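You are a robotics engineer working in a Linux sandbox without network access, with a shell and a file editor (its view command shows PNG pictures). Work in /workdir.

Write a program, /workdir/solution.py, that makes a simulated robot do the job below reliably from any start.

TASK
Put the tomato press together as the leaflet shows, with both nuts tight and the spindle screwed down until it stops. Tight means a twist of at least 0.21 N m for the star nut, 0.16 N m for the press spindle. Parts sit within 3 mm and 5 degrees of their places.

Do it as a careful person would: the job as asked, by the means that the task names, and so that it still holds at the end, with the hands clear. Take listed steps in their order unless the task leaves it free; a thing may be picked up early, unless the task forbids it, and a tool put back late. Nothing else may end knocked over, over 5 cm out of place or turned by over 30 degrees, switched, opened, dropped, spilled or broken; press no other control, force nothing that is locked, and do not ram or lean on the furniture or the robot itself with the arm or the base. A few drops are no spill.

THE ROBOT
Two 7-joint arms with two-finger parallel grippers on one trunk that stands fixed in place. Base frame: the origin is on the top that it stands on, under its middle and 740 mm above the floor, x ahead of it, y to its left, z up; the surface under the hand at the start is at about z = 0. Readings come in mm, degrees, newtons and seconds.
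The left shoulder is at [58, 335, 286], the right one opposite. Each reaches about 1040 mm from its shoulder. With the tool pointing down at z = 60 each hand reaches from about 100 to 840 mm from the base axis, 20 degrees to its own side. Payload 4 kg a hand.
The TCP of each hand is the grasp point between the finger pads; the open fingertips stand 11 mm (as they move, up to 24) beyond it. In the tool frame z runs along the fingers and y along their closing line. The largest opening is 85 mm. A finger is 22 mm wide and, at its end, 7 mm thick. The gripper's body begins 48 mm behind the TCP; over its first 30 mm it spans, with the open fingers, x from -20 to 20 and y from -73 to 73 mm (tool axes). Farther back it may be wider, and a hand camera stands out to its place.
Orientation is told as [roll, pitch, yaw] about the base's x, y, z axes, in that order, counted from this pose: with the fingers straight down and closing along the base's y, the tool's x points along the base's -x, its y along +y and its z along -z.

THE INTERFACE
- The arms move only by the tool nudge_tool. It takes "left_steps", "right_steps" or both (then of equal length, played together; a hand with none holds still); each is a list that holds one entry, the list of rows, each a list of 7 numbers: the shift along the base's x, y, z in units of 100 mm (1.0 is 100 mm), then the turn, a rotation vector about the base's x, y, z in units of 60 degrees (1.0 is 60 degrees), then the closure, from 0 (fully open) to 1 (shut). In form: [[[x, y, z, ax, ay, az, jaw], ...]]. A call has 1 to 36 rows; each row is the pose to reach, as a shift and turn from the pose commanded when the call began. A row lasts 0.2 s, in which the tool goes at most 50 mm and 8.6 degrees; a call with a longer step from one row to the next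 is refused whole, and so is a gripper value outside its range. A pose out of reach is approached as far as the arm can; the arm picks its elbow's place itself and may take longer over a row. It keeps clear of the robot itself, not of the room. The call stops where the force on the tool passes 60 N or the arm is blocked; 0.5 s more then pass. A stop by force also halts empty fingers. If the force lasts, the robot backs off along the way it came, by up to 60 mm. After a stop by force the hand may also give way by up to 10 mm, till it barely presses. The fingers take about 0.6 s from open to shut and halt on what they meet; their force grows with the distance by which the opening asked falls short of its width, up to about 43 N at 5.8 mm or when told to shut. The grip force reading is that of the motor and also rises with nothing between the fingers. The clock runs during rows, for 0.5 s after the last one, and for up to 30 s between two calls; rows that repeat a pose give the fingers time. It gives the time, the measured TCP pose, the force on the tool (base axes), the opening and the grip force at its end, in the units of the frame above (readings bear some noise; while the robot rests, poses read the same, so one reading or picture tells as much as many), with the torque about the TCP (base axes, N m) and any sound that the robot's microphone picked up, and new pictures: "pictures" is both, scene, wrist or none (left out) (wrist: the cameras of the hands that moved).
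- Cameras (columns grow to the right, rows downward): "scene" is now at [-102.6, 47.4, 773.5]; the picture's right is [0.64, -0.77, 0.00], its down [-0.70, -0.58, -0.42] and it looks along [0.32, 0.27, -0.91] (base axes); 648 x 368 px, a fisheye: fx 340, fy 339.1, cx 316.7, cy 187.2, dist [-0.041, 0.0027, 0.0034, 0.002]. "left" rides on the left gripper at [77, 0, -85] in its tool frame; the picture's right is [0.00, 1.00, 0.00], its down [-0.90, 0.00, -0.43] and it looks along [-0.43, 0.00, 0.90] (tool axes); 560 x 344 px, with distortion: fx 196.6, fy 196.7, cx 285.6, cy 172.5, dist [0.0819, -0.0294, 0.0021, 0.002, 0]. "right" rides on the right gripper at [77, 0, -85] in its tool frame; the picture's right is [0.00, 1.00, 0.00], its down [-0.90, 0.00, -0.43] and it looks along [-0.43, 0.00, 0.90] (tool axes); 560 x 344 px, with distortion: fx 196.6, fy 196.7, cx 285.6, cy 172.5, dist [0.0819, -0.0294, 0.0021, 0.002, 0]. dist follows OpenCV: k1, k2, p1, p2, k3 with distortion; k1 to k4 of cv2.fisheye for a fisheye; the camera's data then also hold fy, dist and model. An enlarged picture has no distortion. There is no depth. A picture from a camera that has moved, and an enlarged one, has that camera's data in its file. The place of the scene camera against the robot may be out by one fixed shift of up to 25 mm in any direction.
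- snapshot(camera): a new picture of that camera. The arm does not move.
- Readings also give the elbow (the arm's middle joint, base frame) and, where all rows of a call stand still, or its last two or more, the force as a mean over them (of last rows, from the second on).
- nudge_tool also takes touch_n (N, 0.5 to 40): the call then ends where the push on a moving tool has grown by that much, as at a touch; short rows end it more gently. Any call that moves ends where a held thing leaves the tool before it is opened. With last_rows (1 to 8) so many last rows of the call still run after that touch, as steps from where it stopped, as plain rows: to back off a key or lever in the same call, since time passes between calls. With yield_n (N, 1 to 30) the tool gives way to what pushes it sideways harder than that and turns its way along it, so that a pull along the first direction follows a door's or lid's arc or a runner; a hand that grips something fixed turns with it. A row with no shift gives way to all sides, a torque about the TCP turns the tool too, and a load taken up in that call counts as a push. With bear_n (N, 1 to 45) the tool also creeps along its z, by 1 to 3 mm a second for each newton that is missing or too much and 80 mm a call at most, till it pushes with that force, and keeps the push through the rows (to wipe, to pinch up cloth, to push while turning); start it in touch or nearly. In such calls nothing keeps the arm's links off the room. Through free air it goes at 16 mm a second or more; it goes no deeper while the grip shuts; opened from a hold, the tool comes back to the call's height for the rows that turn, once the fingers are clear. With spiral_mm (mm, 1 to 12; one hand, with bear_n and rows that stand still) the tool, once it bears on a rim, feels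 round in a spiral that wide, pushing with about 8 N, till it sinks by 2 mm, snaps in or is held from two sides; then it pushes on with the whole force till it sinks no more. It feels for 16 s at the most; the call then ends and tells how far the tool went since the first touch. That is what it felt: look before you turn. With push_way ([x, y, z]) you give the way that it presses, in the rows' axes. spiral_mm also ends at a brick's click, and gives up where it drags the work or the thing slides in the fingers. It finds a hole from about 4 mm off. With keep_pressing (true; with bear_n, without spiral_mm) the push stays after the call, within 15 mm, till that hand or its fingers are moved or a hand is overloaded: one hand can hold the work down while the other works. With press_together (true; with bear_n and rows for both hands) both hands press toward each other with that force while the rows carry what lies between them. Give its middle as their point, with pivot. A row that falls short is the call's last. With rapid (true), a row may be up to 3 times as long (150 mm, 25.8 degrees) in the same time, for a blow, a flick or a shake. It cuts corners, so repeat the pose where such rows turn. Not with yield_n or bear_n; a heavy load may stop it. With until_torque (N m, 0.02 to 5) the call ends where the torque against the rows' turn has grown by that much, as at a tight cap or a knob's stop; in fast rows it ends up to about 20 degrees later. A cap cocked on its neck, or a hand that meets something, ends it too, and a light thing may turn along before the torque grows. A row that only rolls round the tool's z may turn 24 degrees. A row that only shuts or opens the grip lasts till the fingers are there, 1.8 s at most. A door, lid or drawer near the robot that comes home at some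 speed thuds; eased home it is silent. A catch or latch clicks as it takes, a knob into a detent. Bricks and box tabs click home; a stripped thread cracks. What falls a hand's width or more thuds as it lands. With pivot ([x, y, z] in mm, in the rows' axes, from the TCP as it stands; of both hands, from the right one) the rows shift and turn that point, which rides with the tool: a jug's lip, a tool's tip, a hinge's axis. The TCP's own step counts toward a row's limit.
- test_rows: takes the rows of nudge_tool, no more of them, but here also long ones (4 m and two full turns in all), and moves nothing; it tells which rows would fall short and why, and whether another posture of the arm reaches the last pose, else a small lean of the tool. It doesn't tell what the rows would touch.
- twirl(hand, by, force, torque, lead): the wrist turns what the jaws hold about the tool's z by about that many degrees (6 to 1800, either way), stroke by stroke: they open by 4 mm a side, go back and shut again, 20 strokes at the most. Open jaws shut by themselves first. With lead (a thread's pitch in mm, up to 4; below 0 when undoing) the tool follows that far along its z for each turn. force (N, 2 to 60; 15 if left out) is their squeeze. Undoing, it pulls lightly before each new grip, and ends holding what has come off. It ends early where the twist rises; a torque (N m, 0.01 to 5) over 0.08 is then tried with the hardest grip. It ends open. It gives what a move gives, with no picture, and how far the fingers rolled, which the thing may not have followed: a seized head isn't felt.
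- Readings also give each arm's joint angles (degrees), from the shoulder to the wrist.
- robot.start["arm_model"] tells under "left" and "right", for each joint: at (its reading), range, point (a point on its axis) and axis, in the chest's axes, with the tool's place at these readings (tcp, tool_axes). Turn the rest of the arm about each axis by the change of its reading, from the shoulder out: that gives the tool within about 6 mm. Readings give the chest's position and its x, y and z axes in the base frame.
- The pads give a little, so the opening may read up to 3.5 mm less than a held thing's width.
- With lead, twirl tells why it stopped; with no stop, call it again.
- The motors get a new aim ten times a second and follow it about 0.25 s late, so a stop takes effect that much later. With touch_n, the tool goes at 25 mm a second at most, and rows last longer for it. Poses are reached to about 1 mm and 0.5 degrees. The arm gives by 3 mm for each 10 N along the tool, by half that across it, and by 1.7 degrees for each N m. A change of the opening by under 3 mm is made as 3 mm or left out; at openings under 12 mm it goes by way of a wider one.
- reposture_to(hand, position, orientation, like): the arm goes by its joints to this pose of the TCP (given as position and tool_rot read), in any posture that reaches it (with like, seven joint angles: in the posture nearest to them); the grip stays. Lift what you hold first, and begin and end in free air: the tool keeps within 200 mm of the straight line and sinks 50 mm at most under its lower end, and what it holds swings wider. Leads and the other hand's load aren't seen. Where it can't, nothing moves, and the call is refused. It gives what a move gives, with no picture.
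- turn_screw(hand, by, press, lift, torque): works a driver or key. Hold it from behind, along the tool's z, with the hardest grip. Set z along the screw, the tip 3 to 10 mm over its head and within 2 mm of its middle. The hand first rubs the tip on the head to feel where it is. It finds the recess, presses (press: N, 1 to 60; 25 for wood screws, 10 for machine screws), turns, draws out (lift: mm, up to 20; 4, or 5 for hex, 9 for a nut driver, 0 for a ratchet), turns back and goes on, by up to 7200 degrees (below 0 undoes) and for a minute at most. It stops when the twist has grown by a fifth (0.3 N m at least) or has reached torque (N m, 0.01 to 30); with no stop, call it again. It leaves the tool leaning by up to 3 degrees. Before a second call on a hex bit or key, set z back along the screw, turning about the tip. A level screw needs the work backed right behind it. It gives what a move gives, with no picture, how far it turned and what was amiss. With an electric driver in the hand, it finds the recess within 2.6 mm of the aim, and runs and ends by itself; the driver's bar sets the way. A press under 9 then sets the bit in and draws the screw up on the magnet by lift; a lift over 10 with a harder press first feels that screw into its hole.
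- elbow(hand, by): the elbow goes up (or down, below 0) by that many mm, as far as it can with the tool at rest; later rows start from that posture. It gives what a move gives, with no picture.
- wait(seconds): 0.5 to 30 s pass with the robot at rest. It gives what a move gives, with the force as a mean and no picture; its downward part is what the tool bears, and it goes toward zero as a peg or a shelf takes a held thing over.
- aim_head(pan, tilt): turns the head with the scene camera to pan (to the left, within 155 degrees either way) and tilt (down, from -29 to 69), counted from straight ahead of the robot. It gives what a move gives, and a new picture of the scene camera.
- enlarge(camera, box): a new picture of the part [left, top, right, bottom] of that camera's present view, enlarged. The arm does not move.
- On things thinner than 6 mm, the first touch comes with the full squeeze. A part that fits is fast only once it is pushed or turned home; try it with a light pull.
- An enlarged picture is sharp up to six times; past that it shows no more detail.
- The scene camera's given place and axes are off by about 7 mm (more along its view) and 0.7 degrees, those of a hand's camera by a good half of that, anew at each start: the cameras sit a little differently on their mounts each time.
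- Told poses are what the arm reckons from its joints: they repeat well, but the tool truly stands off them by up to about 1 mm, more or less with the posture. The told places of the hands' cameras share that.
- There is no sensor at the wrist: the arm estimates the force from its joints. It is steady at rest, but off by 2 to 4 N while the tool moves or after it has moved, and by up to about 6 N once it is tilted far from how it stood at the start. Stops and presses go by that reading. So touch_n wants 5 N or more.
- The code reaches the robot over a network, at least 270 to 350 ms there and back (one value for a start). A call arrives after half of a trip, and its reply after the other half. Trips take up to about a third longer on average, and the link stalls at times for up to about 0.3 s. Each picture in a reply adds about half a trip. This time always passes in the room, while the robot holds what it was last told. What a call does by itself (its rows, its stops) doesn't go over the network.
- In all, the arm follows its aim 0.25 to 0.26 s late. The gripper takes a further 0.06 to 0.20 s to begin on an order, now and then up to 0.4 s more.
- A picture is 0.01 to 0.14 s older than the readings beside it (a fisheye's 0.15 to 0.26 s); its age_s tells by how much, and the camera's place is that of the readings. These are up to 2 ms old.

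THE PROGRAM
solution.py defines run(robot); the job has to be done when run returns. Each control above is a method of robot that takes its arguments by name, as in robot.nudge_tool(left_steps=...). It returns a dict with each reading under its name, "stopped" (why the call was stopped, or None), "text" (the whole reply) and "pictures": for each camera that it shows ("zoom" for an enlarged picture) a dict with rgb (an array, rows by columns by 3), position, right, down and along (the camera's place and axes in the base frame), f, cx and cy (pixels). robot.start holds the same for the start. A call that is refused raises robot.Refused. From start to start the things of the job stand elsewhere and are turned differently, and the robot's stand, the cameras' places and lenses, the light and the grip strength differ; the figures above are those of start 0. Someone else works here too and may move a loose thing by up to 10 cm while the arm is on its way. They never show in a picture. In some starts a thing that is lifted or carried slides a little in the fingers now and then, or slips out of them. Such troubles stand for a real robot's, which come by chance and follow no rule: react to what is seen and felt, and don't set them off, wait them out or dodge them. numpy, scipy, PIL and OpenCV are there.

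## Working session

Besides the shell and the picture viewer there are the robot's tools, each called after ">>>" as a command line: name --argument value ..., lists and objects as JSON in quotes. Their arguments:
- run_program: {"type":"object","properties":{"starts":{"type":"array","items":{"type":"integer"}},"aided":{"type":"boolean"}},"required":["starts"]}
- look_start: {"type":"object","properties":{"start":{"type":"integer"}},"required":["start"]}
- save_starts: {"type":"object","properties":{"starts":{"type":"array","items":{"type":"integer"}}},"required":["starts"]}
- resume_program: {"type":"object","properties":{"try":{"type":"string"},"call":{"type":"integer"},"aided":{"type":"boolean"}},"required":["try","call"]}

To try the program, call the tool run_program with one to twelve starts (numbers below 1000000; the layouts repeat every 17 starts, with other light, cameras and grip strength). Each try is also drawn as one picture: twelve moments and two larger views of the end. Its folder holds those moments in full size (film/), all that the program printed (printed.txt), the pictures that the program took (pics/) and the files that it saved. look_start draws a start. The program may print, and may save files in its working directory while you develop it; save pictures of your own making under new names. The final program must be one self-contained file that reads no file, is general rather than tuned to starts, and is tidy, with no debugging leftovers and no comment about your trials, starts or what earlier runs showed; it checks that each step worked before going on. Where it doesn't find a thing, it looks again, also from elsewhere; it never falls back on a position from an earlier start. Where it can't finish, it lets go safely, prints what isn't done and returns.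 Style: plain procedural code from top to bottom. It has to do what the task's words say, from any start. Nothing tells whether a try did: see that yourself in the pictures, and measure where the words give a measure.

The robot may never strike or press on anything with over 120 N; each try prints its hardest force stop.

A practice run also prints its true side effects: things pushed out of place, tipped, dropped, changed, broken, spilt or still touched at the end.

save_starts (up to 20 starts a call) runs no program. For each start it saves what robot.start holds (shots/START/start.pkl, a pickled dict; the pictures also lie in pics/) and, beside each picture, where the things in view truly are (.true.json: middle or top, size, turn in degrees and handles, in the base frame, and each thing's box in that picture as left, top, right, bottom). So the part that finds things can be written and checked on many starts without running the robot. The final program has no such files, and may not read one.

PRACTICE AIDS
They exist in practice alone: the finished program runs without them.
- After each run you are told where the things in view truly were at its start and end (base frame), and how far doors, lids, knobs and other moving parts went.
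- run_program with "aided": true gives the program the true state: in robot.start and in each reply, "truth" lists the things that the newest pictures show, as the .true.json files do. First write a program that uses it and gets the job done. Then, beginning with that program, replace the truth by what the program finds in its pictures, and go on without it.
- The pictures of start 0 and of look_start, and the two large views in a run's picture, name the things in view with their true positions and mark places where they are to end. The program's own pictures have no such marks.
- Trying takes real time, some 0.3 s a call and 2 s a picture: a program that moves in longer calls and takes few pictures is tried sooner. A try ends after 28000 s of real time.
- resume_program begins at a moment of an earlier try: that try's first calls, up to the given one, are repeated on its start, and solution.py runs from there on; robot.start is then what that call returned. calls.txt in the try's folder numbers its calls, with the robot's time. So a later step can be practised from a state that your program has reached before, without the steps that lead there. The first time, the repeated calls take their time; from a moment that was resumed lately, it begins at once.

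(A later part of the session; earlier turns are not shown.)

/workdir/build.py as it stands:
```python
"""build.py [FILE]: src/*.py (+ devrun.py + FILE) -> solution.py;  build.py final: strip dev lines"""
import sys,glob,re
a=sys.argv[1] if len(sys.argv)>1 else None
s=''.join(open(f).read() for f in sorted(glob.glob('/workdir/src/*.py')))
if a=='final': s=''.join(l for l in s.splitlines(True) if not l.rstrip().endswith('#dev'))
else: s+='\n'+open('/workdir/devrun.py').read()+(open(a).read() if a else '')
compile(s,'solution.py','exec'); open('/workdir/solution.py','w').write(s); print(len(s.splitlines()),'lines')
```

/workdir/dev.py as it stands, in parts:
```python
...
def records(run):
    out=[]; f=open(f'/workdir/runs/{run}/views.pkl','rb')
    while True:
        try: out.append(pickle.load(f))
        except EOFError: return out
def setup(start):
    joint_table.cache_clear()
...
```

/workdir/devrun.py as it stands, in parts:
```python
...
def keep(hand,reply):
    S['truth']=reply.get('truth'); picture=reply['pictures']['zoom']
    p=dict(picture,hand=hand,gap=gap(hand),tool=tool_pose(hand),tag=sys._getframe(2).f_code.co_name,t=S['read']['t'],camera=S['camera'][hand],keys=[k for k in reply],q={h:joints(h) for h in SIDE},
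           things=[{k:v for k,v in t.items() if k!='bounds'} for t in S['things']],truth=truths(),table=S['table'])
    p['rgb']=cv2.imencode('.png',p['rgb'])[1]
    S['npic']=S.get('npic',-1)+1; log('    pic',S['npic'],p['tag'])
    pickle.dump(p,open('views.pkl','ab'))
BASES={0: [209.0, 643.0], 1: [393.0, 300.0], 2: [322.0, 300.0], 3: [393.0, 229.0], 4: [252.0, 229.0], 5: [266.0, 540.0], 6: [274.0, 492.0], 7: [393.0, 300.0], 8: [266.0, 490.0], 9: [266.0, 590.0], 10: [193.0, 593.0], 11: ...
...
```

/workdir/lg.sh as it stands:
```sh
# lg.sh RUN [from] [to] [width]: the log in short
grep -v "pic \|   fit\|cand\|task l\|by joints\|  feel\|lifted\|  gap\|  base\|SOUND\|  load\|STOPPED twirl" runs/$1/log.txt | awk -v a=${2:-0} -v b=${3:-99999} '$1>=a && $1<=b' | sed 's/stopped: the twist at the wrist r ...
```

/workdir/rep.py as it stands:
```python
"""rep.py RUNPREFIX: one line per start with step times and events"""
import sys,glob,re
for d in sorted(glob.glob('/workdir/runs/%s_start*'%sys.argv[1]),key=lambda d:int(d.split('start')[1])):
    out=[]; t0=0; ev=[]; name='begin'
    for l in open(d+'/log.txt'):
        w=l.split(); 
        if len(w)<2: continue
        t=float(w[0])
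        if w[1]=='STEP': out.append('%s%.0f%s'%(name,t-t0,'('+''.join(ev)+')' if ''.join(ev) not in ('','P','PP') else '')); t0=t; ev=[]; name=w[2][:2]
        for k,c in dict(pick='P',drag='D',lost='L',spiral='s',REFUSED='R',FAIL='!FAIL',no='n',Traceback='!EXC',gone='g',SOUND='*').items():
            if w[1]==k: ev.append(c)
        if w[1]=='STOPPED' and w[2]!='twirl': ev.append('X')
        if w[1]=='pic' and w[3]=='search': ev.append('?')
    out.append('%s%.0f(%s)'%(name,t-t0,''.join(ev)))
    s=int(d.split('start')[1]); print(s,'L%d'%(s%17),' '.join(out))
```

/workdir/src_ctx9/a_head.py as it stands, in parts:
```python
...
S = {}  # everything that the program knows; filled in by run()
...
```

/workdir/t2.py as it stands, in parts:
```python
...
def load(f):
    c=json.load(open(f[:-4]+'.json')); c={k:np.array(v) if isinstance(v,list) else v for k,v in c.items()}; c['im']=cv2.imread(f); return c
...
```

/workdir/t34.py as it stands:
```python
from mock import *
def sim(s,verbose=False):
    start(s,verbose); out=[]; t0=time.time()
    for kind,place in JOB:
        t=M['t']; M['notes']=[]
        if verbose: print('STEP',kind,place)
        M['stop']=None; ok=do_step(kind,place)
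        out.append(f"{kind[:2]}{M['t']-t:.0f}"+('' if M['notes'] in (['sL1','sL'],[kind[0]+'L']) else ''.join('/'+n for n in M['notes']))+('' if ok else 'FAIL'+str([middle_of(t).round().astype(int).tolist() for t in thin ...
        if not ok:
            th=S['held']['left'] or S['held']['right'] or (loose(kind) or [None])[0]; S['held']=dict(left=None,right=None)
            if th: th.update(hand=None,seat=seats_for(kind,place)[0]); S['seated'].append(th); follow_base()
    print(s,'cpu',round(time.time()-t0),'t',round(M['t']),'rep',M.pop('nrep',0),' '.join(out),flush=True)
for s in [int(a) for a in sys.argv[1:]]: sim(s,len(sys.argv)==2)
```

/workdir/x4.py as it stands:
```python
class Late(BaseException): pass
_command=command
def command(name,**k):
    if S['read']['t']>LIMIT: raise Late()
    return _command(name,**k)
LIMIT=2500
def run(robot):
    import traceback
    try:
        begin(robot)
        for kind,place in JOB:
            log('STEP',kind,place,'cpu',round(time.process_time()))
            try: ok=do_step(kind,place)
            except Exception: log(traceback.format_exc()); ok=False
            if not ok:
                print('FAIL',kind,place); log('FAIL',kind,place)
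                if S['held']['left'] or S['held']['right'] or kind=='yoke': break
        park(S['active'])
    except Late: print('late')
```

```bash
cd /workdir; python3 - <<'E'
s=open('devrun.py').read(); s=s.replace("open('views.pkl','ab')","open('views%02d.pkl'%(S['npic']//70),'ab')"); open('devrun.py','w').write(s)
s=open('dev.py').read()
s=s.replace("""    out=[]; f=open(f'/workdir/runs/{run}/views.pkl','rb')
    while True:
        try: out.append(pickle.load(f))
        except EOFError: return out
""","""    out=[]
    for name in sorted(glob.glob(f'/workdir/runs/{run}/views*.pkl')):
        f=open(name,'rb')
        while True:
            try: out.append(pickle.load(f))
            except EOFError: break
    return out
""")
open('dev.py','w').write(s)
E
python3 t34.py 2 | cut -c1-300; python3 build.py x4.py
```

```text
   NO way_by_rows right [ 72. 380. 430.   0.  -5.   0.] [-30. 270. 430.   0.  -0.  -0.] [65.  6. -8. 78.  1. 91. -1.] [-31.  -6.  -0.  89.  -0.  96.   0.] [None, np.float64(430.0)]
57   by joints 2 [65.  6. -8. 78.  1. 91. -1.] [-31.  -6.  -0.  89.  -0.  96.   0.]
   NO way_by_rows left [ 33. 400. 430.  -0.  -0. 147.] [ 88. 430. 430.  -0. -25.  -0.] [ -14.   12.   26.   71.   -5.   98. -141.] [-89.  -2.  -0.  91.  -0.  66.   0.] [None, np.float64(430.0)]
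64   by joints 2 [ -14.   12.   26.   71.   -5.   98. -141.] [-89.  -2.  -0.  91.  -0.  66.   0.]
   NO way_by_rows left [ 48. 430. 430.  -0. -25.  -0.] [  8. 380. 430.  -0. -15.  -0.] [-70.  -2. -21.  91.  -1.  66.   1.] [-9. -2. -0. 88. -0. 79.  0.] [None, np.float64(430.00001634088045)]
79   by joints 2 [-70.  -2. -21.  91.  -1.  66.   1.] [-9. -2. -0. 88. -0. 79.  0.]
STEP plate 0
40  task left 2.1
   NO way_by_rows left [-62. 300. 430.  -0.   5.  -0.] [-145.  255.  155.    2.   20.   -5.] [ 29.   3. -35.  81.   2. 101.  -2.] [146.  21.   0. 117.   1.  62.   3.] [None, np.float64(429.9999398779052)]
40   by joints 4 [ 29.   3. -35.  81.   2. 101.  -2.] [146.  21.   0. 117.   1.  62.   3.]
55  pick plate left [-133.   193.5   33. ] aim None lean 20.0 open 43 
57   feel  [0. 0. 0.] [0. 0. 0.]
59   gap 32 [0. 0. 0.] [0. 0. 0.]
60   lifted 32 [0. 0. 0.] [0.0, 0.0, 0.0]
   NO way_by_rows left [-145.  242.  178.    2.   20.   -5.] [ -8. 277. 178.   2.  20.  -6.] [146.  17.  -0. 117.   1.  66.   3.] [ 10.  21.   0. 111.   2.  68.   4.] [None, np.float64(178.07000130917916), 200, 270, 350, 430]
60   by joints 5 [146.  28.   0. 124.   2.  48.   3.] [ 10.  21.   0. 111.   2.  68.   4.]
85   feel  [-0.  0.  0.] [0. 0. 0.]
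90   feel  [-0.  0.  6.] [0. 0. 0.]
90   seat height [0. 0.]
STEP block 0
92  task left 0.2
103  pick block right [  47.2 -111.3   22.4] aim 1 lean 20.0 open 51 
106   feel  [-0.  -0.1  0. ] [0. 0. 0.]
107   gap 40 [0. 0. 0.] [-0.  -0.1  0. ]
109   lifted 40 [0. 0. 0.] [0.0, 0.0, 0.0]
119   feel  [-0. -0.  0.] [0. 0. 0.]
122  task left 0.2
136  pick block left [265.3 112.3  22.4] aim None lean 20.0 open 51 
139   feel  [-0.  0.  0.] [0. 0. 0.]
140   gap 40 [0. 0. 0.] [-0.  0.  0.]
142   lifted 40 [0. 0. 0.] [0.0, 0.0, 0.0]
148   feel  [-0.  0.  0.] [0. 0. 0.]
152   feel  [-0.  0.  6.] [0. 0. 0.]
152   seat height [0. 0.]
STEP stave 0
155  task left 0.3
162  pick stave left [340.6 706.   50. ] aim None lean 15.0 open 21 
165   feel  [-0. -0.  0.] [0. 0. 0.]
166   gap 10 [0. 0. 0.] [-0. -0.  0.]
168   lifted 10 [0. 0. 0.] [0.0, 0.0, 0.0]
180   feel  [-0.  0.  0.] [0. 0. 0.]
185   feel  [-0.  0.  6.] [0. 0. 0.]
185   seat height [0. 0.]
STEP stave 1
187  task left 0.8
196  pick stave left [497.4 447.8  18. ] aim 2 lean 2.2 open 43 
199   feel  [-0.  0.  0.] [0. 0. 0.]
200   gap 32 [0. 0. 0.] [-0.  0.  0.]
201   lifted 32 [0. 0. 0.] [0.0, 0.0, 0.0]
211   feel  [-0.  0.  0.] [0. 0. 0.]
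214  task left 0.8
224  pick stave left [301.9 619.3   5. ] aim 1 lean 33.0 open 43 
227   feel  [-0. -0.  0.] [0. 0. 0.]
228   gap 32 [0. 0. 0.] [-0. -0.  0.]
229   lifted 32 [0. 0. 0.] [0.0, 0.0, 0.0]
240   feel  [-0. -0. -0.] [0. 0. 0.]
242  task left 0.8
250  pick stave left [327.4 464.3  50. ] aim None lean 15.0 open 21 
252   feel  [-0. -0.  0.] [0. 0. 0.]
254   gap 10 [0. 0. 0.] [-0. -0.  0.]
255   lifted 10 [0. 0. 0.] [0.0, 0.0, 0.0]
266   feel  [-0. -0.  0.] [0. 0. 0.]
270   feel  [-0. -0.  6.] [0. 0. 0.]
270   seat height [0. 0.]
STEP stave 2
273  task left 0.8
278  pick stave left [370.6 557.9   5. ] aim 1 lean 33.0 open 38 
281   feel  [-0. -0.  0.] [0. 0. 0.]
282   gap 32 [0. 0. 0.] [-0. -0.  0.]
284   lifted 32 [0. 0. 0.] [0.0, 0.0, 0.0]
295   feel  [-0. -0. -0.] [0. 0. 0.]
297  task left 0.8
305  pick stave left [348.1 611.9  50. ] aim None lean 15.0 open 21 
307   feel  [-0. -0.  0.] [0. 0. 0.]
309   gap 10 [0. 0. 0.] [-0. -0.  0.]
310   lifted 10 [0. 0. 0.] [0.0, 0.0, 0.0]
320   feel  [-0. -0.  0.] [0. 0. 0.]
325   feel  [-0. -0.  6.] [0. 0. 0.]
325   seat height [0. 0.]
STEP stave 3
327  task left 0.8
333  pick stave left [531.  295.1   5. ] aim 1 lean 33.0 open 43 
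335   feel  [-0.  0.  0.] [0. 0. 0.]
337   gap 32 [0. 0. 0.] [-0.  0.  0.]
338   lifted 32 [0. 0. 0.] [0.0, 0.0, 0.0]
348   feel  [-0. -0. -0.] [0. 0. 0.]
350  task left 0.8
   NO way_by_rows left [-17. 421. 169. -53.  22.  67.] [-25. 403. 150.   0.  -0. -15.] [-24.  58. -33.  77. -16.  88. -49.] [ 24.  24.  -0. 108.   0.  48.  15.] [None, np.float64(168.54524544326887), 200, 270, 350, 430]
350   by joints 2 [-24.  63. -32.  78. -14.  83. -46.] [ 24.  24.  -0. 108.   0.  48.  15.]
362  pick stave left [426.3 161.8  50. ] aim None lean 0.0 open 21 
364   feel  [-0.  0.  0.] [0. 0. 0.]
366   gap 10 [0. 0. 0.] [-0.  0.  0.]
367   lifted 10 [0. 0. 0.] [0.0, 0.0, 0.0]
377   feel  [-0. -0.  0.] [0. 0. 0.]
382   feel  [-0. -0.  6.] [0. 0. 0.]
382   seat height [0. 0.]
STEP stave 4
384  task left 0.9
398  pick stave left [596.9 363.2   5. ] aim 2 lean 0.0 open 43 
400   feel  [-0.  0.  0.] [0. 0. 0.]
402   gap 32 [0. 0. 0.] [-0.  0.  0.]
403   lifted 32 [0. 0. 0.] [0.0, 0.0, 0.0]
413   feel  [-0.  0.  0.] [0. 0. 0.]
416  task left 0.9
420  pick stave left [531.  295.1   5. ] aim 1 lean 33.0 open 43 
423   feel  [-0.  0.  0.] [0. 0. 0.]
424   gap 32 [0. 0. 0.] [-0.  0.  0.]
426   lifted 32 [0. 0. 0.] [0.0, 0.0, 0.0]
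436   feel  [-0.  0. -0.] [0. 0. 0.]
438  task left 0.9
446  pick stave left [426.3 161.8  50. ] aim None lean 0.0 open 21 
448   feel  [-0.  0.  0.] [0. 0. 0.]
449   gap 10 [0. 0. 0.] [-0.  0.  0.]
451   lifted 10 [0. 0. 0.] [0.0, 0.0, 0.0]
460   feel  [-0. -0.  0.] [0. 0. 0.]
465   feel  [-0. -0.  6.] [0. 0. 0.]
465   seat height [0. 0.]
STEP stave 5
467  task left 1.0
   NO way_by_rows left [ -2. 324. 161.  -0.   0. -61.] [ 55. 542. 155. -28. -17. 121.] [ -5.  14.  -8. 121.   3.  45.  58.] [-89.  39. -25.  96. -25.  41. -88.] [None, np.float64(160.76031104985202), 200, 270, 350, 430]
467   by joints 2 [ -5.  14.  -8. 121.   3.  45.  58.] [-89.  39. -25.  96. -25.  41. -88.]
479  pick stave left [434.7 769.4   5. ] aim 1 lean 33.0 open 43 
482   feel  [-0. -0. -0.] [0. 0. 0.]
483   gap 32 [0. 0. 0.] [-0. -0. -0.]
484   lifted 32 [0. 0. 0.] [0.0, 0.0, 0.0]
494   feel  [-0. -0. -0.] [0. 0. 0.]
497  task left 1.0
504  pick stave left [366.4 642.6  50. ] aim None lean 0.0 open 21 
507   feel  [-0. -0.  0.] [0. 0. 0.]
508   gap 10 [0. 0. 0.] [-0. -0.  0.]
509   lifted 10 [0. 0. 0.] [0.0, 0.0, 0.0]
   NO way_by_rows left [ 46. 438. 231.  -0.  -0.  -6.] [  3. 297. 237.  -0.  -0. -30.] [-61.  23. -21.  94.   9.  65.  -3.] [ -4.   4.  -1. 117.   0.  59.  30.] [None, np.float64(236.5492156455344), 270, 350, 430]
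509   by joints 1 [-59.  30. -19. 102.  12.  50.  -6.] [ -4.   4.  -1. 117.   0.  59.  30.]
521   feel  [-0. -0.  0.] [0. 0. 0.]
526   feel  [-0. -0.  6.] [0. 0. 0.]
526   seat height [0. 0.]
STEP stave 6
528  task left 1.2
534  pick stave left [719.4 312.9   5. ] aim 1 lean 33.0 open 43 
536   feel  [-0. -0. -0.] [0. 0. 0.]
538   gap 32 [0. 0. 0.] [-0. -0. -0.]
539   lifted 32 [0. 0. 0.] [0.0, 0.0, 0.0]
551   feel  [-0.  0. -0.] [0. 0. 0.]
554  task left 1.2
561  pick stave left [370.  130.8  50. ] aim None lean 15.0 open 21 
564   feel  [-0.  0.  0.] [0. 0. 0.]
565   gap 10 [0. 0. 0.] [-0.  0.  0.]
567   lifted 10 [0. 0. 0.] [0.0, 0.0, 0.0]
578   feel  [-0.  0.  0.] [0. 0. 0.]
582   feel  [-0.  0.  6.] [0. 0. 0.]
582   seat height [0. 0.]
STEP stave 7
584  task left 1.4
591  pick stave left [613.1 720.1   5. ] aim 1 lean 33.0 open 43 
594   feel  [-0. -0. -0.] [0. 0. 0.]
595   gap 32 [0. 0. 0.] [-0. -0. -0.]
597   lifted 32 [0. 0. 0.] [0.0, 0.0, 0.0]
607   feel  [-0. -0. -0.] [0. 0. 0.]
609  task left 1.4
616  pick stave left [390.3 617.2  50. ] aim None lean 0.0 open 21 
619   feel  [-0. -0.  0.] [0. 0. 0.]
620   gap 10 [0. 0. 0.] [-0. -0.  0.]
622   lifted 10 [0. 0. 0.] [0.0, 0.0, 0.0]
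632   feel  [-0.1 -0.   0. ] [0. 0. 0.]
636   feel  [-0. -0.  6.] [0. 0. 0.]
636   seat height [0. 0.]
STEP stave 8
639  task left 1.5
645  pick stave left [683.7 604.4   5. ] aim 1 lean 33.0 open 43 
648   feel  [-0. -0.  0.] [0. 0. 0.]
649   gap 32 [0. 0. 0.] [-0. -0.  0.]
650   lifted 32 [0. 0. 0.] [0.0, 0.0, 0.0]
660   feel  [-0. -0. -0.] [0. 0. 0.]
663  task left 1.5
670  pick stave left [348.1 611.9  50. ] aim None lean 0.0 open 21 
673   feel  [-0. -0.  0.] [0. 0. 0.]
674   gap 10 [0. 0. 0.] [-0. -0.  0.]
676   lifted 10 [0. 0. 0.] [0.0, 0.0, 0.0]
   NO way_by_rows left [ 44. 403. 231.  -0.  -0.  -4.] [ -8. 211. 237.  -0.  -0. -91.] [-62.  19. -24. 100.   9.  63.  -4.] [  6.  -8.  -1. 128.  -0.  60.  91.] [None, np.float64(236.54921564540678), 270, 350, 430]
676   by joints 2 [-60.  26. -21. 108.  13.  47.  -8.] [  6.  -8.  -1. 128.  -0.  60.  91.]
690   feel  [-0.1  0.   0. ] [0. 0. 0.]
695   feel  [-0.  0.  6.] [0. 0. 0.]
695   seat height [0. 0.]
STEP stave 9
697  task left 1.4
705  pick stave left [773.1 436.1   5. ] aim 1 lean 33.0 open 43 
707   feel  [-0.  0. -0.] [0. 0. 0.]
708   gap 32 [0. 0. 0.] [-0.  0. -0.]
710   lifted 32 [0. 0. 0.] [0.0, 0.0, 0.0]
720   feel  [-0. -0. -0.] [0. 0. 0.]
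722  task left 1.4
730  pick stave left [527.2 260.4  50. ] aim None lean 0.0 open 21 
732   feel  [-0.  0.  0.] [0. 0. 0.]
734   gap 10 [0. 0. 0.] [-0.  0.  0.]
735   lifted 10 [0. 0. 0.] [0.0, 0.0, 0.0]
746   feel  [-0.1 -0.   0. ] [0. 0. 0.]
750   feel  [-0. -0.  6.] [0. 0. 0.]
750   seat height [0. 0.]
STEP hoop 0
753  task left 1.2
758  pick hoop left [100.1 166.1   8. ] aim 1 lean 25.0 open 30.5 
760   feel  [-0.1  0.   0. ] [0. 0. 0.]
762   gap 19.5 [0. 0. 0.] [-0.1  0.   0. ]
763   lifted 19.5 [0. 0. 0.] [0.0, 0.0, 0.0]
776   feel  [-0. -0.  0.] [0. 0. 0.]
778  task left 1.2
784  pick hoop left [265.3 547.7   8. ] aim None lean 0.0 open 30.5 
786   feel  [-0. -0.  0.] [0. 0. 0.]
788   gap 19.5 [0. 0. 0.] [-0. -0.  0.]
789   lifted 19.5 [0. 0. 0.] [0.0, 0.0, 0.0]
797   feel  [-0. -0.  0.] [0. 0. 0.]
801   feel  [-0. -0.  6.] [0. 0. 0.]
801   seat height [0. 0.]
STEP yoke 0
804  task left 0.3
810  pick yoke left [581.4 434.7  32. ] aim None lean 0.0 open 33.6 
812   feel  [-0. -0.  0.] [0. 0. 0.]
814   gap 22.6 [0. 0. 0.] [-0. -0.  0.]
815   lifted 22.6 [0. 0. 0.] [0.0, 0.0, 0.0]
824   feel  [-0.  -0.1  0. ] [0. 0. 0.]
828   feel  [-0. -0.  6.] [0. 0. 0.]
828   seat height [0. 0.]
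STEP nut 0
831  task left 1.7
841  pick nut left [319.4  80.7  11. ] aim None lean 0.0 open 40 
844   feel  [-0.  0.  0.] [0. 0. 0.]
845   gap 29 [0. 0. 0.] [-0.  0.  0.]
846   lifted 29 [0. 0. 0.] [0.0, 0.0, 0.0]
854   feel  [-0.  0.  0.] [0. 0. 0.]
857   feel  [-0. -0. 12.] [0. 0. 0.]
857   seat height [0. 0.]
897   STOPPED twirl torque asked
897   twirl t [  0.  -0. 143.] [  4.7   6.6 -35.1 138.1   6.4  36.6 -90.1] 
939   STOPPED twirl torque asked
939   twirl t [  0.  -0. 134.] [  6.1   8.4 -34.3 139.1   8.4  34.3 -94.5] 
STEP nut 1
942  task left 0.1
948  pick nut left [480.1 192.3  11. ] aim None lean 0.0 open 40 
950   feel  [-0.  0.  0.] [0. 0. 0.]
951   gap 29 [0. 0. 0.] [-0.  0.  0.]
953   lifted 29 [0. 0. 0.] [0.0, 0.0, 0.0]
960   feel  [-0. -0.  0.] [0. 0. 0.]
964   feel  [-0. -0. 12.] [0. 0. 0.]
964   seat height [0. 0.]
1004   STOPPED twirl torque asked
1004   twirl t [  0.  -0. 143.] [-21.6  22.1 -16.1 114.7   8.6  44.4 -90. ] 
1046   STOPPED twirl torque asked
1046   twirl t [  0.  -0. 134.] [-20.6  22.9 -14.9 115.4   8.5  42.6 -93.5] 
STEP spindle 0
1049  task left 0.6
1056  pick spindle left [244.3 -25.7  17.9] aim 1 lean 0.0 open 64 
1059   feel  [-0.  0.  0.] [0. 0. 0.]
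1060   gap 53 [0. 0. 0.] [-0.  0.  0.]
1061   lifted 53 [0. 0. 0.] [0.0, 0.0, 0.0]
1071   feel  [-0. -0.  0.] [0. 0. 0.]
1073  task left 0.6
   NO way_by_rows left [ -5. 478. 146.  -0.   0.  75.] [   0.  493.  155.  -67.   25. -110.] [-13.  36. -30.  93.  20.  56. -93.] [-32.  72. -19.  54. -33. 106. 134.] [None, np.float64(154.9381865854823), 200, 270, 350, 430]
1073   by joints 1 [-11.  42. -26.  97.  24.  47. -96.] [-32.  72. -19.  54. -33. 106. 134.]
1090  pick spindle left [527.2 260.4  17.9] aim None lean 71.6 open 64 
1093   feel  [-0.  0.  0.] [0. 0. 0.]
1094   gap 53 [0. 0. 0.] [-0.  0.  0.]
1095   lifted 53 [0. 0. 0.] [0.0, 0.0, 0.0]
1109   feel  [-0.  0.  0.] [0. 0. 0.]
1113   feel  [-0.  0. 12.] [0. 0. 0.]
1113   seat height [0. 0.]
1153   STOPPED twirl torque asked
1153   twirl t [  0.   -0.  226.9] [ 17.    0.8   9.4 122.   -0.1  57.2 -83. ] 
1194   STOPPED twirl torque asked
1194   twirl t [  0.   -0.  200.7] [ 16.8   3.3   9.5 125.3  -0.7  51.5 -83.8] 
2 cpu 13 t 1197 rep 23 pl52 bl62/bR1/bL st33 st85/sL2/sL1/sL st54 st57 st83/sL2/sL1/sL st61 st56 st54 st58 st56 ho51/hL1/hL yo27 nu111 nu107 sp148
2408 lines
```

>>> run_program --starts '[85,89,96,97,91,92]'

```text
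start 85: the program ran to its end; ended at 2068 s after 852 calls; force stops 0; side effects: none; picture: runs/021_start85/film.png
truly, at the start (base frame, mm): press base middle [209.0, 643.0, 56.0], turned -95.0 degrees; basket stave middle [393.0, 845.0, 5.0], turned 146.0 degrees; basket stave middle [291.0, 1078.0, 5.0], turned 65.0 degrees; basket stave middle [384.0, 699.0, 50.0], turned 117.0 degrees; basket stave middle [35.0, 890.0, 5.0], turned -133.0 degrees; basket stave middle [10.0, 999.0, 5.0], turned 133.0 degrees; basket stave middle [352.0, 1081.0, 11.0], turned 0.0 degrees; basket stave middle [390.0, 1029.0, 5.0], turned 7.0 degrees; basket stave middle [315.0, 952.0, 10.0], turned -141.0 degrees; basket stave middle [434.0, 787.0, 5.0], turned 21.0 degrees; basket stave middle [357.0, 960.0, 5.0], turned -132.0 degrees; pressing plate middle [67.0, 215.0, 34.0], turned 88.0 degrees; thrust block middle [234.0, 164.0, 23.0], turned 86.0 degrees; basket hoop middle [230.0, 361.0, 8.0], turned -96.0 degrees; press yoke middle [197.0, 1166.0, 32.0], turned 6.0 degrees; star nut middle [368.0, 607.0, 11.0], turned 131.0 degrees
truly, at the end (base frame, mm): press base middle [209.0, 643.0, 56.0], turned -95.0 degrees; basket stave middle [272.0, 673.0, 68.0], turned 121.0 degrees; basket stave middle [195.0, 586.0, 68.0], turned 157.0 degrees; basket stave middle [233.0, 583.0, 68.0], turned -167.0 degrees; basket stave middle [265.0, 602.0, 68.0], turned -132.0 degrees; basket stave middle [243.0, 698.0, 68.0], turned -23.0 degrees; basket stave middle [206.0, 701.0, 68.0], turned -167.0 degrees; basket stave middle [167.0, 610.0, 68.0], turned 121.0 degrees; basket stave middle [158.0, 647.0, 68.0], turned -95.0 degrees; basket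 stave middle [280.0, 636.0, 68.0], turned 85.0 degrees; basket stave middle [173.0, 682.0, 68.0], turned 49.0 degrees; pressing plate middle [193.0, 123.0, 56.0], turned 147.0 degrees; thrust block middle [235.0, 167.0, 23.0], turned 88.0 degrees; basket hoop middle [219.0, 643.0, 112.0], turned -84.0 degrees; press yoke middle [219.0, 641.0, 120.0], turned 85.0 degrees; star nut middle [231.0, 776.0, 111.0], turned -134.0 degrees
FAIL plate 0
FAIL block 0

start 89: the program ran to its end; ended at 2016 s after 802 calls; force stops 0; side effects: none; picture: runs/021_start89/film.png
truly, at the start (base frame, mm): press base middle [252.0, 229.0, 56.0], turned -135.0 degrees; basket stave middle [225.0, 513.0, 50.0], turned 77.0 degrees; basket stave middle [342.0, 566.0, 5.0], turned 161.0 degrees; basket stave middle [234.0, 395.0, 5.0], turned -112.0 degrees; basket stave middle [419.0, 399.0, 30.0], turned -141.0 degrees; basket stave middle [318.0, 481.0, 5.0], turned 123.0 degrees; basket stave middle [50.0, 437.0, 5.0], turned 84.0 degrees; basket stave middle [604.0, 236.0, 5.0], turned -166.0 degrees; basket stave middle [532.0, 645.0, 5.0], turned 108.0 degrees; basket stave middle [571.0, 487.0, 5.0], turned 128.0 degrees; basket stave middle [430.0, 328.0, 5.0], turned 137.0 degrees; pressing plate middle [-125.0, -80.0, 34.0], turned 106.0 degrees; thrust block middle [49.0, -231.0, 23.0], turned -66.0 degrees; basket hoop middle [-96.0, 142.0, 8.0], turned -48.0 degrees; press yoke middle [544.0, 331.0, 32.0], turned -148.0 degrees; star nut middle [421.0, 136.0, 11.0], turned -122.0 degrees
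truly, at the end (base frame, mm): press base middle [252.0, 229.0, 56.0], turned -135.0 degrees; basket stave middle [231.0, 168.0, 68.0], turned -27.0 degrees; basket stave middle [319.0, 213.0, 68.0], turned 81.0 degrees; basket stave middle [286.0, 276.0, 68.0], turned 153.0 degrees; basket stave middle [302.0, 178.0, 68.0], turned -135.0 degrees; basket stave middle [204.0, 195.0, 68.0], turned 117.0 degrees; basket stave middle [268.0, 162.0, 68.0], turned 9.0 degrees; basket stave middle [216.0, 265.0, 68.0], turned -135.0 degrees; basket stave middle [198.0, 232.0, 68.0], turned -99.0 degrees; basket stave middle [250.0, 282.0, 68.0], turned -171.0 degrees; basket stave middle [313.0, 250.0, 68.0], turned 117.0 degrees; pressing plate middle [259.0, 223.0, 52.0], turned 1.0 degrees; thrust block middle [259.0, 222.0, 98.0], turned -126.0 degrees; basket hoop middle [258.0, 221.0, 112.0], turned 90.0 degrees; press yoke middle [259.0, 222.0, 120.0], turned -135.0 degrees; star nut middle [354.0, 317.0, 111.0], turned -133.0 degrees

start 96: the program ran to its end; ended at 1854 s after 702 calls; force stops 0; side effects: none; picture: runs/021_start96/film.png
truly, at the start (base frame, mm): press base middle [266.0, 490.0, 56.0], turned -90.0 degrees; basket stave middle [0.0, 706.0, 5.0], turned -164.0 degrees; basket stave middle [421.0, 824.0, 10.0], turned -134.0 degrees; basket stave middle [438.0, 880.0, 5.0], turned 85.0 degrees; basket stave middle [391.0, 974.0, 5.0], turned -72.0 degrees; basket stave middle [422.0, 561.0, 5.0], turned 57.0 degrees; basket stave middle [313.0, 892.0, 12.0], turned 117.0 degrees; basket stave middle [410.0, 751.0, 5.0], turned 54.0 degrees; basket stave middle [207.0, 1046.0, 5.0], turned -92.0 degrees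; basket stave middle [65.0, 487.0, 5.0], turned 138.0 degrees; basket stave middle [42.0, 905.0, 5.0], turned -66.0 degrees; pressing plate middle [218.0, 26.0, 34.0], turned -20.0 degrees; thrust block middle [382.0, 30.0, 23.0], turned -48.0 degrees; basket hoop middle [200.0, 226.0, 8.0], turned -84.0 degrees; press yoke middle [355.0, 770.0, 32.0], turned -90.0 degrees; star nut middle [326.0, 248.0, 11.0], turned 7.0 degrees
truly, at the end (base frame, mm): press base middle [266.0, 490.0, 56.0], turned -90.0 degrees; basket stave middle [325.0, 454.0, 68.0], turned 54.0 degrees; basket stave middle [295.0, 548.0, 68.0], turned 162.0 degrees; basket stave middle [215.0, 490.0, 68.0], turned 90.0 degrees; basket stave middle [227.0, 454.0, 68.0], turned -54.0 degrees; basket stave middle [337.0, 489.0, 68.0], turned 90.0 degrees; basket stave middle [326.0, 525.0, 68.0], turned -54.0 degrees; basket stave middle [257.0, 548.0, 68.0], turned 18.0 degrees; basket stave middle [257.0, 432.0, 68.0], turned 162.0 degrees; basket stave middle [295.0, 432.0, 68.0], turned 18.0 degrees; basket stave middle [227.0, 525.0, 68.0], turned -126.0 degrees; pressing plate middle [275.0, 490.0, 52.0], turned 85.0 degrees; thrust block middle [275.0, 490.0, 98.0], turned 27.0 degrees; basket hoop middle [276.0, 490.0, 112.0], turned -83.0 degrees; press yoke middle [276.0, 491.0, 120.0], turned -90.0 degrees; star nut middle [276.0, 355.0, 111.0], turned -124.0 degrees

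start 97: the program ran to its end; ended at 1728 s after 696 calls; force stops 0; side effects: none; picture: runs/021_start97/film.png
truly, at the start (base frame, mm): press base middle [266.0, 590.0, 56.0], turned -90.0 degrees; basket stave middle [396.0, 845.0, 5.0], turned 18.0 degrees; basket stave middle [77.0, 875.0, 5.0], turned 70.0 degrees; basket stave middle [252.0, 1087.0, 5.0], turned -80.0 degrees; basket stave middle [102.0, 657.0, 5.0], turned -68.0 degrees; basket stave middle [361.0, 1004.0, 17.0], turned -90.0 degrees; basket stave middle [139.0, 998.0, 5.0], turned -174.0 degrees; basket stave middle [307.0, 827.0, 5.0], turned -1.0 degrees; basket stave middle [60.0, 764.0, 5.0], turned 110.0 degrees; basket stave middle [576.0, 794.0, 5.0], turned -105.0 degrees; basket stave middle [100.0, 814.0, 5.0], turned -94.0 degrees; pressing plate middle [202.0, 92.0, 34.0], turned 91.0 degrees; thrust block middle [356.0, 162.0, 23.0], turned -51.0 degrees; basket hoop middle [224.0, 330.0, 8.0], turned -92.0 degrees; press yoke middle [355.0, 870.0, 32.0], turned -90.0 degrees; star nut middle [52.0, 445.0, 11.0], turned 84.0 degrees
truly, at the end (base frame, mm): press base middle [266.0, 590.0, 56.0], turned -90.0 degrees; basket stave middle [258.0, 532.0, 68.0], turned -18.0 degrees; basket stave middle [326.0, 625.0, 68.0], turned -54.0 degrees; basket stave middle [215.0, 590.0, 68.0], turned 90.0 degrees; basket stave middle [295.0, 532.0, 68.0], turned -162.0 degrees; basket stave middle [295.0, 648.0, 68.0], turned 162.0 degrees; basket stave middle [257.0, 648.0, 68.0], turned 18.0 degrees; basket stave middle [227.0, 554.0, 68.0], turned -54.0 degrees; basket stave middle [325.0, 554.0, 68.0], turned 55.0 degrees; basket stave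 middle [227.0, 626.0, 68.0], turned -126.0 degrees; basket stave middle [337.0, 590.0, 68.0], turned -90.0 degrees; pressing plate middle [276.0, 590.0, 52.0], turned -163.0 degrees; thrust block middle [276.0, 590.0, 98.0], turned 23.0 degrees; basket hoop middle [275.0, 590.0, 112.0], turned -97.0 degrees; press yoke middle [276.0, 590.0, 120.0], turned -90.0 degrees; star nut middle [276.0, 725.0, 111.0], turned 31.0 degrees

start 91: the program ran to its end; ended at 1783 s after 707 calls; force stops 0; side effects: none; picture: runs/021_start91/film.png
truly, at the start (base frame, mm): press base middle [275.0, 492.0, 56.0], turned 178.0 degrees; basket stave middle [-4.0, 862.0, 5.0], turned -70.0 degrees; basket stave middle [120.0, 782.0, 5.0], turned -149.0 degrees; basket stave middle [36.0, 658.0, 5.0], turned 48.0 degrees; basket stave middle [130.0, 945.0, 5.0], turned 1.0 degrees; basket stave middle [103.0, 884.0, 10.0], turned 20.0 degrees; basket stave middle [491.0, 832.0, 5.0], turned 162.0 degrees; basket stave middle [266.0, 942.0, 5.0], turned 76.0 degrees; basket stave middle [242.0, 642.0, 5.0], turned 79.0 degrees; basket stave middle [427.0, 674.0, 5.0], turned 173.0 degrees; basket stave middle [32.0, 511.0, 5.0], turned 149.0 degrees; pressing plate middle [149.0, 13.0, 34.0], turned 141.0 degrees; thrust block middle [40.0, 201.0, 23.0], turned 168.0 degrees; basket hoop middle [286.0, 283.0, 8.0], turned -98.0 degrees; press yoke middle [355.0, 770.0, 32.0], turned -90.0 degrees; star nut middle [130.0, 271.0, 11.0], turned 109.0 degrees
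truly, at the end (base frame, mm): press base middle [308.0, 497.0, 56.0], turned 175.0 degrees; basket stave middle [347.0, 533.0, 68.0], turned 139.0 degrees; basket stave middle [339.0, 434.0, 68.0], turned -149.0 degrees; basket stave middle [267.0, 440.0, 68.0], turned -41.0 degrees; basket stave middle [312.0, 547.0, 68.0], turned -5.0 degrees; basket stave middle [367.0, 500.0, 68.0], turned 103.0 degrees; basket stave middle [251.0, 510.0, 68.0], turned 67.0 degrees; basket stave middle [275.0, 539.0, 68.0], turned 31.0 degrees; basket stave middle [301.0, 426.0, 68.0], turned -5.0 degrees; basket stave middle [363.0, 463.0, 68.0], turned -113.0 degrees; basket stave middle [247.0, 473.0, 68.0], turned 103.0 degrees; pressing plate middle [307.0, 486.0, 52.0], turned -119.0 degrees; thrust block middle [307.0, 486.0, 98.0], turned -38.0 degrees; basket hoop middle [307.0, 485.0, 112.0], turned -71.0 degrees; press yoke middle [308.0, 487.0, 120.0], turned -5.0 degrees; star nut middle [441.0, 475.0, 111.0], turned 126.0 degrees

start 92: the program ran to its end; ended at 1997 s after 890 calls; force stops 0; side effects: none; picture: runs/021_start92/film.png
truly, at the start (base frame, mm): press base middle [393.0, 300.0, 56.0], turned -135.0 degrees; basket stave middle [659.0, 536.0, 13.0], turned -56.0 degrees; basket stave middle [711.0, 559.0, 5.0], turned 104.0 degrees; basket stave middle [687.0, 402.0, 5.0], turned -5.0 degrees; basket stave middle [588.0, 281.0, 5.0], turned -3.0 degrees; basket stave middle [836.0, 580.0, 5.0], turned -160.0 degrees; basket stave middle [370.0, 568.0, 5.0], turned 46.0 degrees; basket stave middle [495.0, 676.0, 5.0], turned -32.0 degrees; basket stave middle [625.0, 788.0, 5.0], turned -150.0 degrees; basket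 stave middle [817.0, 536.0, 50.0], turned -129.0 degrees; basket stave middle [373.0, 137.0, 5.0], turned -121.0 degrees; pressing plate middle [-65.0, 144.0, 34.0], turned -135.0 degrees; thrust block middle [104.0, -187.0, 23.0], turned 16.0 degrees; basket hoop middle [117.0, 189.0, 8.0], turned -131.0 degrees; press yoke middle [654.0, 435.0, 32.0], turned -135.0 degrees; star nut middle [326.0, 63.0, 11.0], turned -116.0 degrees
truly, at the end (base frame, mm): press base middle [393.0, 300.0, 56.0], turned -135.0 degrees; basket stave middle [340.0, 303.0, 68.0], turned 81.0 degrees; basket stave middle [357.0, 336.0, 68.0], turned 45.0 degrees; basket stave middle [428.0, 347.0, 68.0], turned -27.0 degrees; basket stave middle [460.0, 283.0, 68.0], turned 81.0 degrees; basket stave middle [346.0, 265.0, 68.0], turned 117.0 degrees; basket stave middle [410.0, 232.0, 68.0], turned 9.0 degrees; basket stave middle [455.0, 321.0, 68.0], turned -63.0 degrees; basket stave middle [390.0, 353.0, 68.0], turned -171.0 degrees; basket stave middle [372.0, 238.0, 68.0], turned 153.0 degrees; basket stave middle [443.0, 250.0, 68.0], turned -135.0 degrees; pressing plate middle [400.0, 293.0, 52.0], turned -15.0 degrees; thrust block middle [401.0, 293.0, 98.0], turned 92.0 degrees; basket hoop middle [400.0, 293.0, 112.0], turned -45.0 degrees; press yoke middle [400.0, 293.0, 120.0], turned -135.0 degrees; star nut middle [305.0, 197.0, 111.0], turned 13.0 degrees
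FAIL nut 1
```

```bash
cd /workdir; python3 rep.py 021; sh lg.sh 021_start85 50 400 150 | head -70
```

```text
85 L0 begin51 pl84(PXLggggg?????gg?????gg!FAIL) bl179(g??????????g?????g?????g??????????gg?????????????????????????gggg???????????????g????????????????????!FAIL) st49 st93(P*gPP) st94 st138(gPgPXLPP) st73 st110(gPPgP) st85 st67(gPP) st61 st173(DDDPXLPP) ho53 yo66 nu232(gP) nu234 sp221(PP)
89 L4 begin50 pl121 bl99 st45 st81 st87(PPP) st125(PPP) st62 st69 st94(PPP) st181(PgPP) st111(PPP) st81 ho85 yo30 nu226 nu228 sp236(PP)
91 L6 begin58 pl68 bl62(g?????P) st76 st70 st66 st68 st85 st87(PPP) st68 st97(PPP) st96 st118(PPP) ho30(gP) yo30 nu227 nu255 sp218(PP)
92 L7 begin55 pl67 bl29 st76 st114(PPP) st67 st72 st82(PPP) st62 st78 st137(PPPgP) st58 st112(DPXLPP) ho53 yo28 nu245(PXLP) nu467(PXL????????????????????????????????????????Pg?????????????????????????????????????????????!FAIL) sp190(P)
96 L11 begin50 pl47 bl30 st74 st63 st125(PPP) st138(P*PLPP) st128(Pg*gPP) st71(PgP) st83 st96(PPgP) st67(PgP) st80(DPP) ho61 yo49(Ps) nu233 nu238(gP) sp216(PP)
97 L12 begin49 pl45 bl34 st91 st96(PRP) st59 st66 st86(PXLPP) st87(PPP) st73 st62 st124(PPPP) st71 ho55 yo28 nu257 nu224 sp217(PP)
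51 leaflet 0.3 [ 423.5 -335.1] 0.6
51 leaflet 0.3 [493.5 727.1] -3.0
51 new base score 0.39
51 new yoke score 0.31
51 new rack score 0.32
51 new plate score 0.29
51 new hoop score 0.37
51 new block score 0.27
51 new holder score 0.20
51 new spindle score 0.23
51 new nut score 0.23
51 new nut score 0.25
51 new stave score 0.44
51 new stave score 0.41
51 new stave score 0.40
51 new stave score 0.40
51 new stave score 0.37
51 new stave score 0.32
51 new stave score 0.35
51 new stave score 0.30
51 new stave score 0.28
51 new stave score 0.25
51 STEP plate 0 cpu 16
71 pick plate left [ 65.1 217.8 33. ] aim 1 lean 40.0 open 43 
81 STOPPED nudge_tool stopped in row 10 (left hand): the held thing left the tool; the commanded pose is now the measured one
81 lost plate 0.0
84 gone block [234.5 165.9 22.4] shown 1.00 own 0.54 bare 0.00
91 gone block [234.5 165.9 22.4] shown 1.00 own 0.50 bare 0.08
101 gone block [234.5 165.9 22.4] shown 1.00 own 0.32 bare 0.00
101 new plate score 0.18
108 gone plate [214.9 143.8 33. ] shown 0.82 own 0.79 bare 0.09
108 gone block [234.5 165.9 22.4] shown 1.00 own 0.39 bare 0.00
113 gone block [234.5 165.9 22.4] shown 1.00 own 0.50 bare 0.08
113 new plate score 0.27
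120 gone plate [199.9 143.5 33. ] shown 0.69 own 0.92 bare 0.08
125 gone block [233.7 165.5 22.4] shown 1.00 own 0.50 bare 0.00
125 new plate score 0.29
135 gone plate [200.6 144.4 33. ] shown 0.63 own 0.67 bare 0.21
135 FAIL plate 0
135 STEP block 0 cpu 26
139 gone block [234. 166.5 22.4] shown 1.00 own 0.64 bare 0.00
143 new plate score 0.29
148 gone holder [346.4 289.1 17.5] shown 1.00 own 0.68 bare 0.21
148 new holder score 0.41
155 gone nut [363.4 613.6 11. ] shown 1.00 own 0.53 bare 0.47
155 new nut score 0.41
166 gone holder [341.5 291.6 17.5] shown 0.90 own 0.79 bare 0.16
166 new holder score 0.41
178 gone nut [363.1 603.5 11. ] shown 0.94 own 0.80 bare 0.20
178 gone stave [388.1 839.8 5. ] shown 1.00 own 0.67 bare 0.22
178 new nut score 0.31
178 new stave score 0.32
224 gone stave [380.7 700.3 50. ] shown 1.00 own 1.00 bare 0.00
224 gone stave [378.9 833.5 30.6] shown 1.00 own 0.50 bare 0.00
224 gone nut [369. 598.5 11. ] shown 1.00 own 0.83 bare 0.17
224 new nut score 0.26
224 new stave score 0.49
224 gone stave [381.6 694.9 50. ] shown 1.00 own 0.00 bare 0.00
256 gone holder [348.9 282.6 17.5] shown 1.00 own 0.68 bare 0.32
256 new holder score 0.41
314 FAIL block 0
314 STEP stave 0 cpu 76
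339 pick stave left [382.1 700.8 50. ] aim None lean 15.0 open 21 
360 seat height [0.5 0.2]
363 sits [0.6 0.3 0.9] 0.3 support 0.91 
363 STEP stave 1 cpu 78
371 pick stave left [ 35.5 889.2 5. ] aim 1 lean 33.0 open 43 
381 new block score 0.19
397 gone stave [ 86.1 766.9 50. ] shown 0.50 own 0.00 bare 1.00
397 new stave score 0.39
```

```bash
cd /workdir; sh lg.sh 021_start92 0 9999 150 | awk '/STEP nut 0/{f=1} f' | grep -v "rolled: 400" | head -70
```

```text
1090 STEP nut 0 cpu 99
1101 pick nut left [326.7 62.5 11. ] aim None lean 0.0 open 40 
1107 STOPPED nudge_tool stopped in row 3 (left hand): the held thing left the tool; the commanded pose is now the measured one
1107 lost nut 0.0
1110 fallen nut [387.1 69.9 11. ] 0.0 0.75 0.18 
1122 pick nut left [386.2 71.1 11. ] aim None lean 0.0 open 40 
1139 seat height [ 0.1 -1.5]
1316 twirl fingers rolled: 147.0 | strokes: 3 | TQ [ 0.4 0. 133.6] [ 13.1 13.7 -18. 130.6 7.2 36.6 6.1] 
1333 twirl fingers rolled: 18.0 | strokes: 2 | TQ [-1.000e-01 0.000e+00 1.341e+02] [ 27.2 12.6 -1.1 130.9 0.4 36.5 -64. ] 
1335 sits [0.2 0.1 0.7] 0.2 support 0.83 
1335 STEP nut 1 cpu 103
1343 pick nut left [517.4 220.9 11. ] aim None lean 0.0 open 40 
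1350 STOPPED nudge_tool stopped in row 1 (left hand): the held thing left the tool; the commanded pose is now the measured one
1350 lost nut 0.0
1395 fallen nut [545.6 266.7 11. ] 180.0 0.61 0.15 
1422 ghost nut [545.6 266.7 11. ]
1425 fallen nut [547.3 260.1 11. ] 180.0 0.97 0.37 
1453 ghost nut [547.3 260.1 11. ]
1458 fallen nut [545.1 266.8 11. ] 180.0 0.89 0.32 
1490 ghost nut [545.1 266.8 11. ]
1520 fallen nut [329.9 167.5 132.8] 138.3 0.71 0.20 
1551 ghost nut [329.9 167.5 132.8]
1554 new nut score 0.16
1579 pick spindle left [172.2 390. 17.9] aim 1 lean 71.6 open 64 
1598 gone nut [202.4 397.9 11. ] shown 0.88 own 0.00 bare 1.00
1617 fallen nut [546. 266.5 11. ] 180.0 0.90 0.39 
1650 ghost nut [546. 266.5 11. ]
1700 fallen nut [545.1 260.2 14.3] 90.0 0.69 0.14 
1724 ghost nut [545.1 260.2 14.3]
1728 fallen nut [546.9 260.4 11. ] 180.0 0.98 0.36 
1756 ghost nut [546.9 260.4 11. ]
1763 fallen nut [550.5 265.3 11. ] 180.0 0.92 0.37 
1790 ghost nut [550.5 265.3 11. ]
1802 FAIL nut 1
1802 STEP spindle 0 cpu 208
1827 pick spindle left [415.2 590.1 17.9] aim None lean 71.6 open 64 
1853 seat height [ 0.8 -2.5]
1972 twirl fingers rolled: 222.0 | strokes: 3 | TQ [ 0.4 0. 196.9] [-22.1 16. -34.3 113.5 10.9 53.9 77.9] 
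1990 twirl fingers rolled: 2.0 | strokes: 2 | TQ [3.000e-01 1.000e-01 2.011e+02] [ 4.6 12.3 -1.4 114.1 0.3 53.7 -81. ] 
1992 sits [ 0. 0.5 -0.2] 0.5 support 0.66 
```

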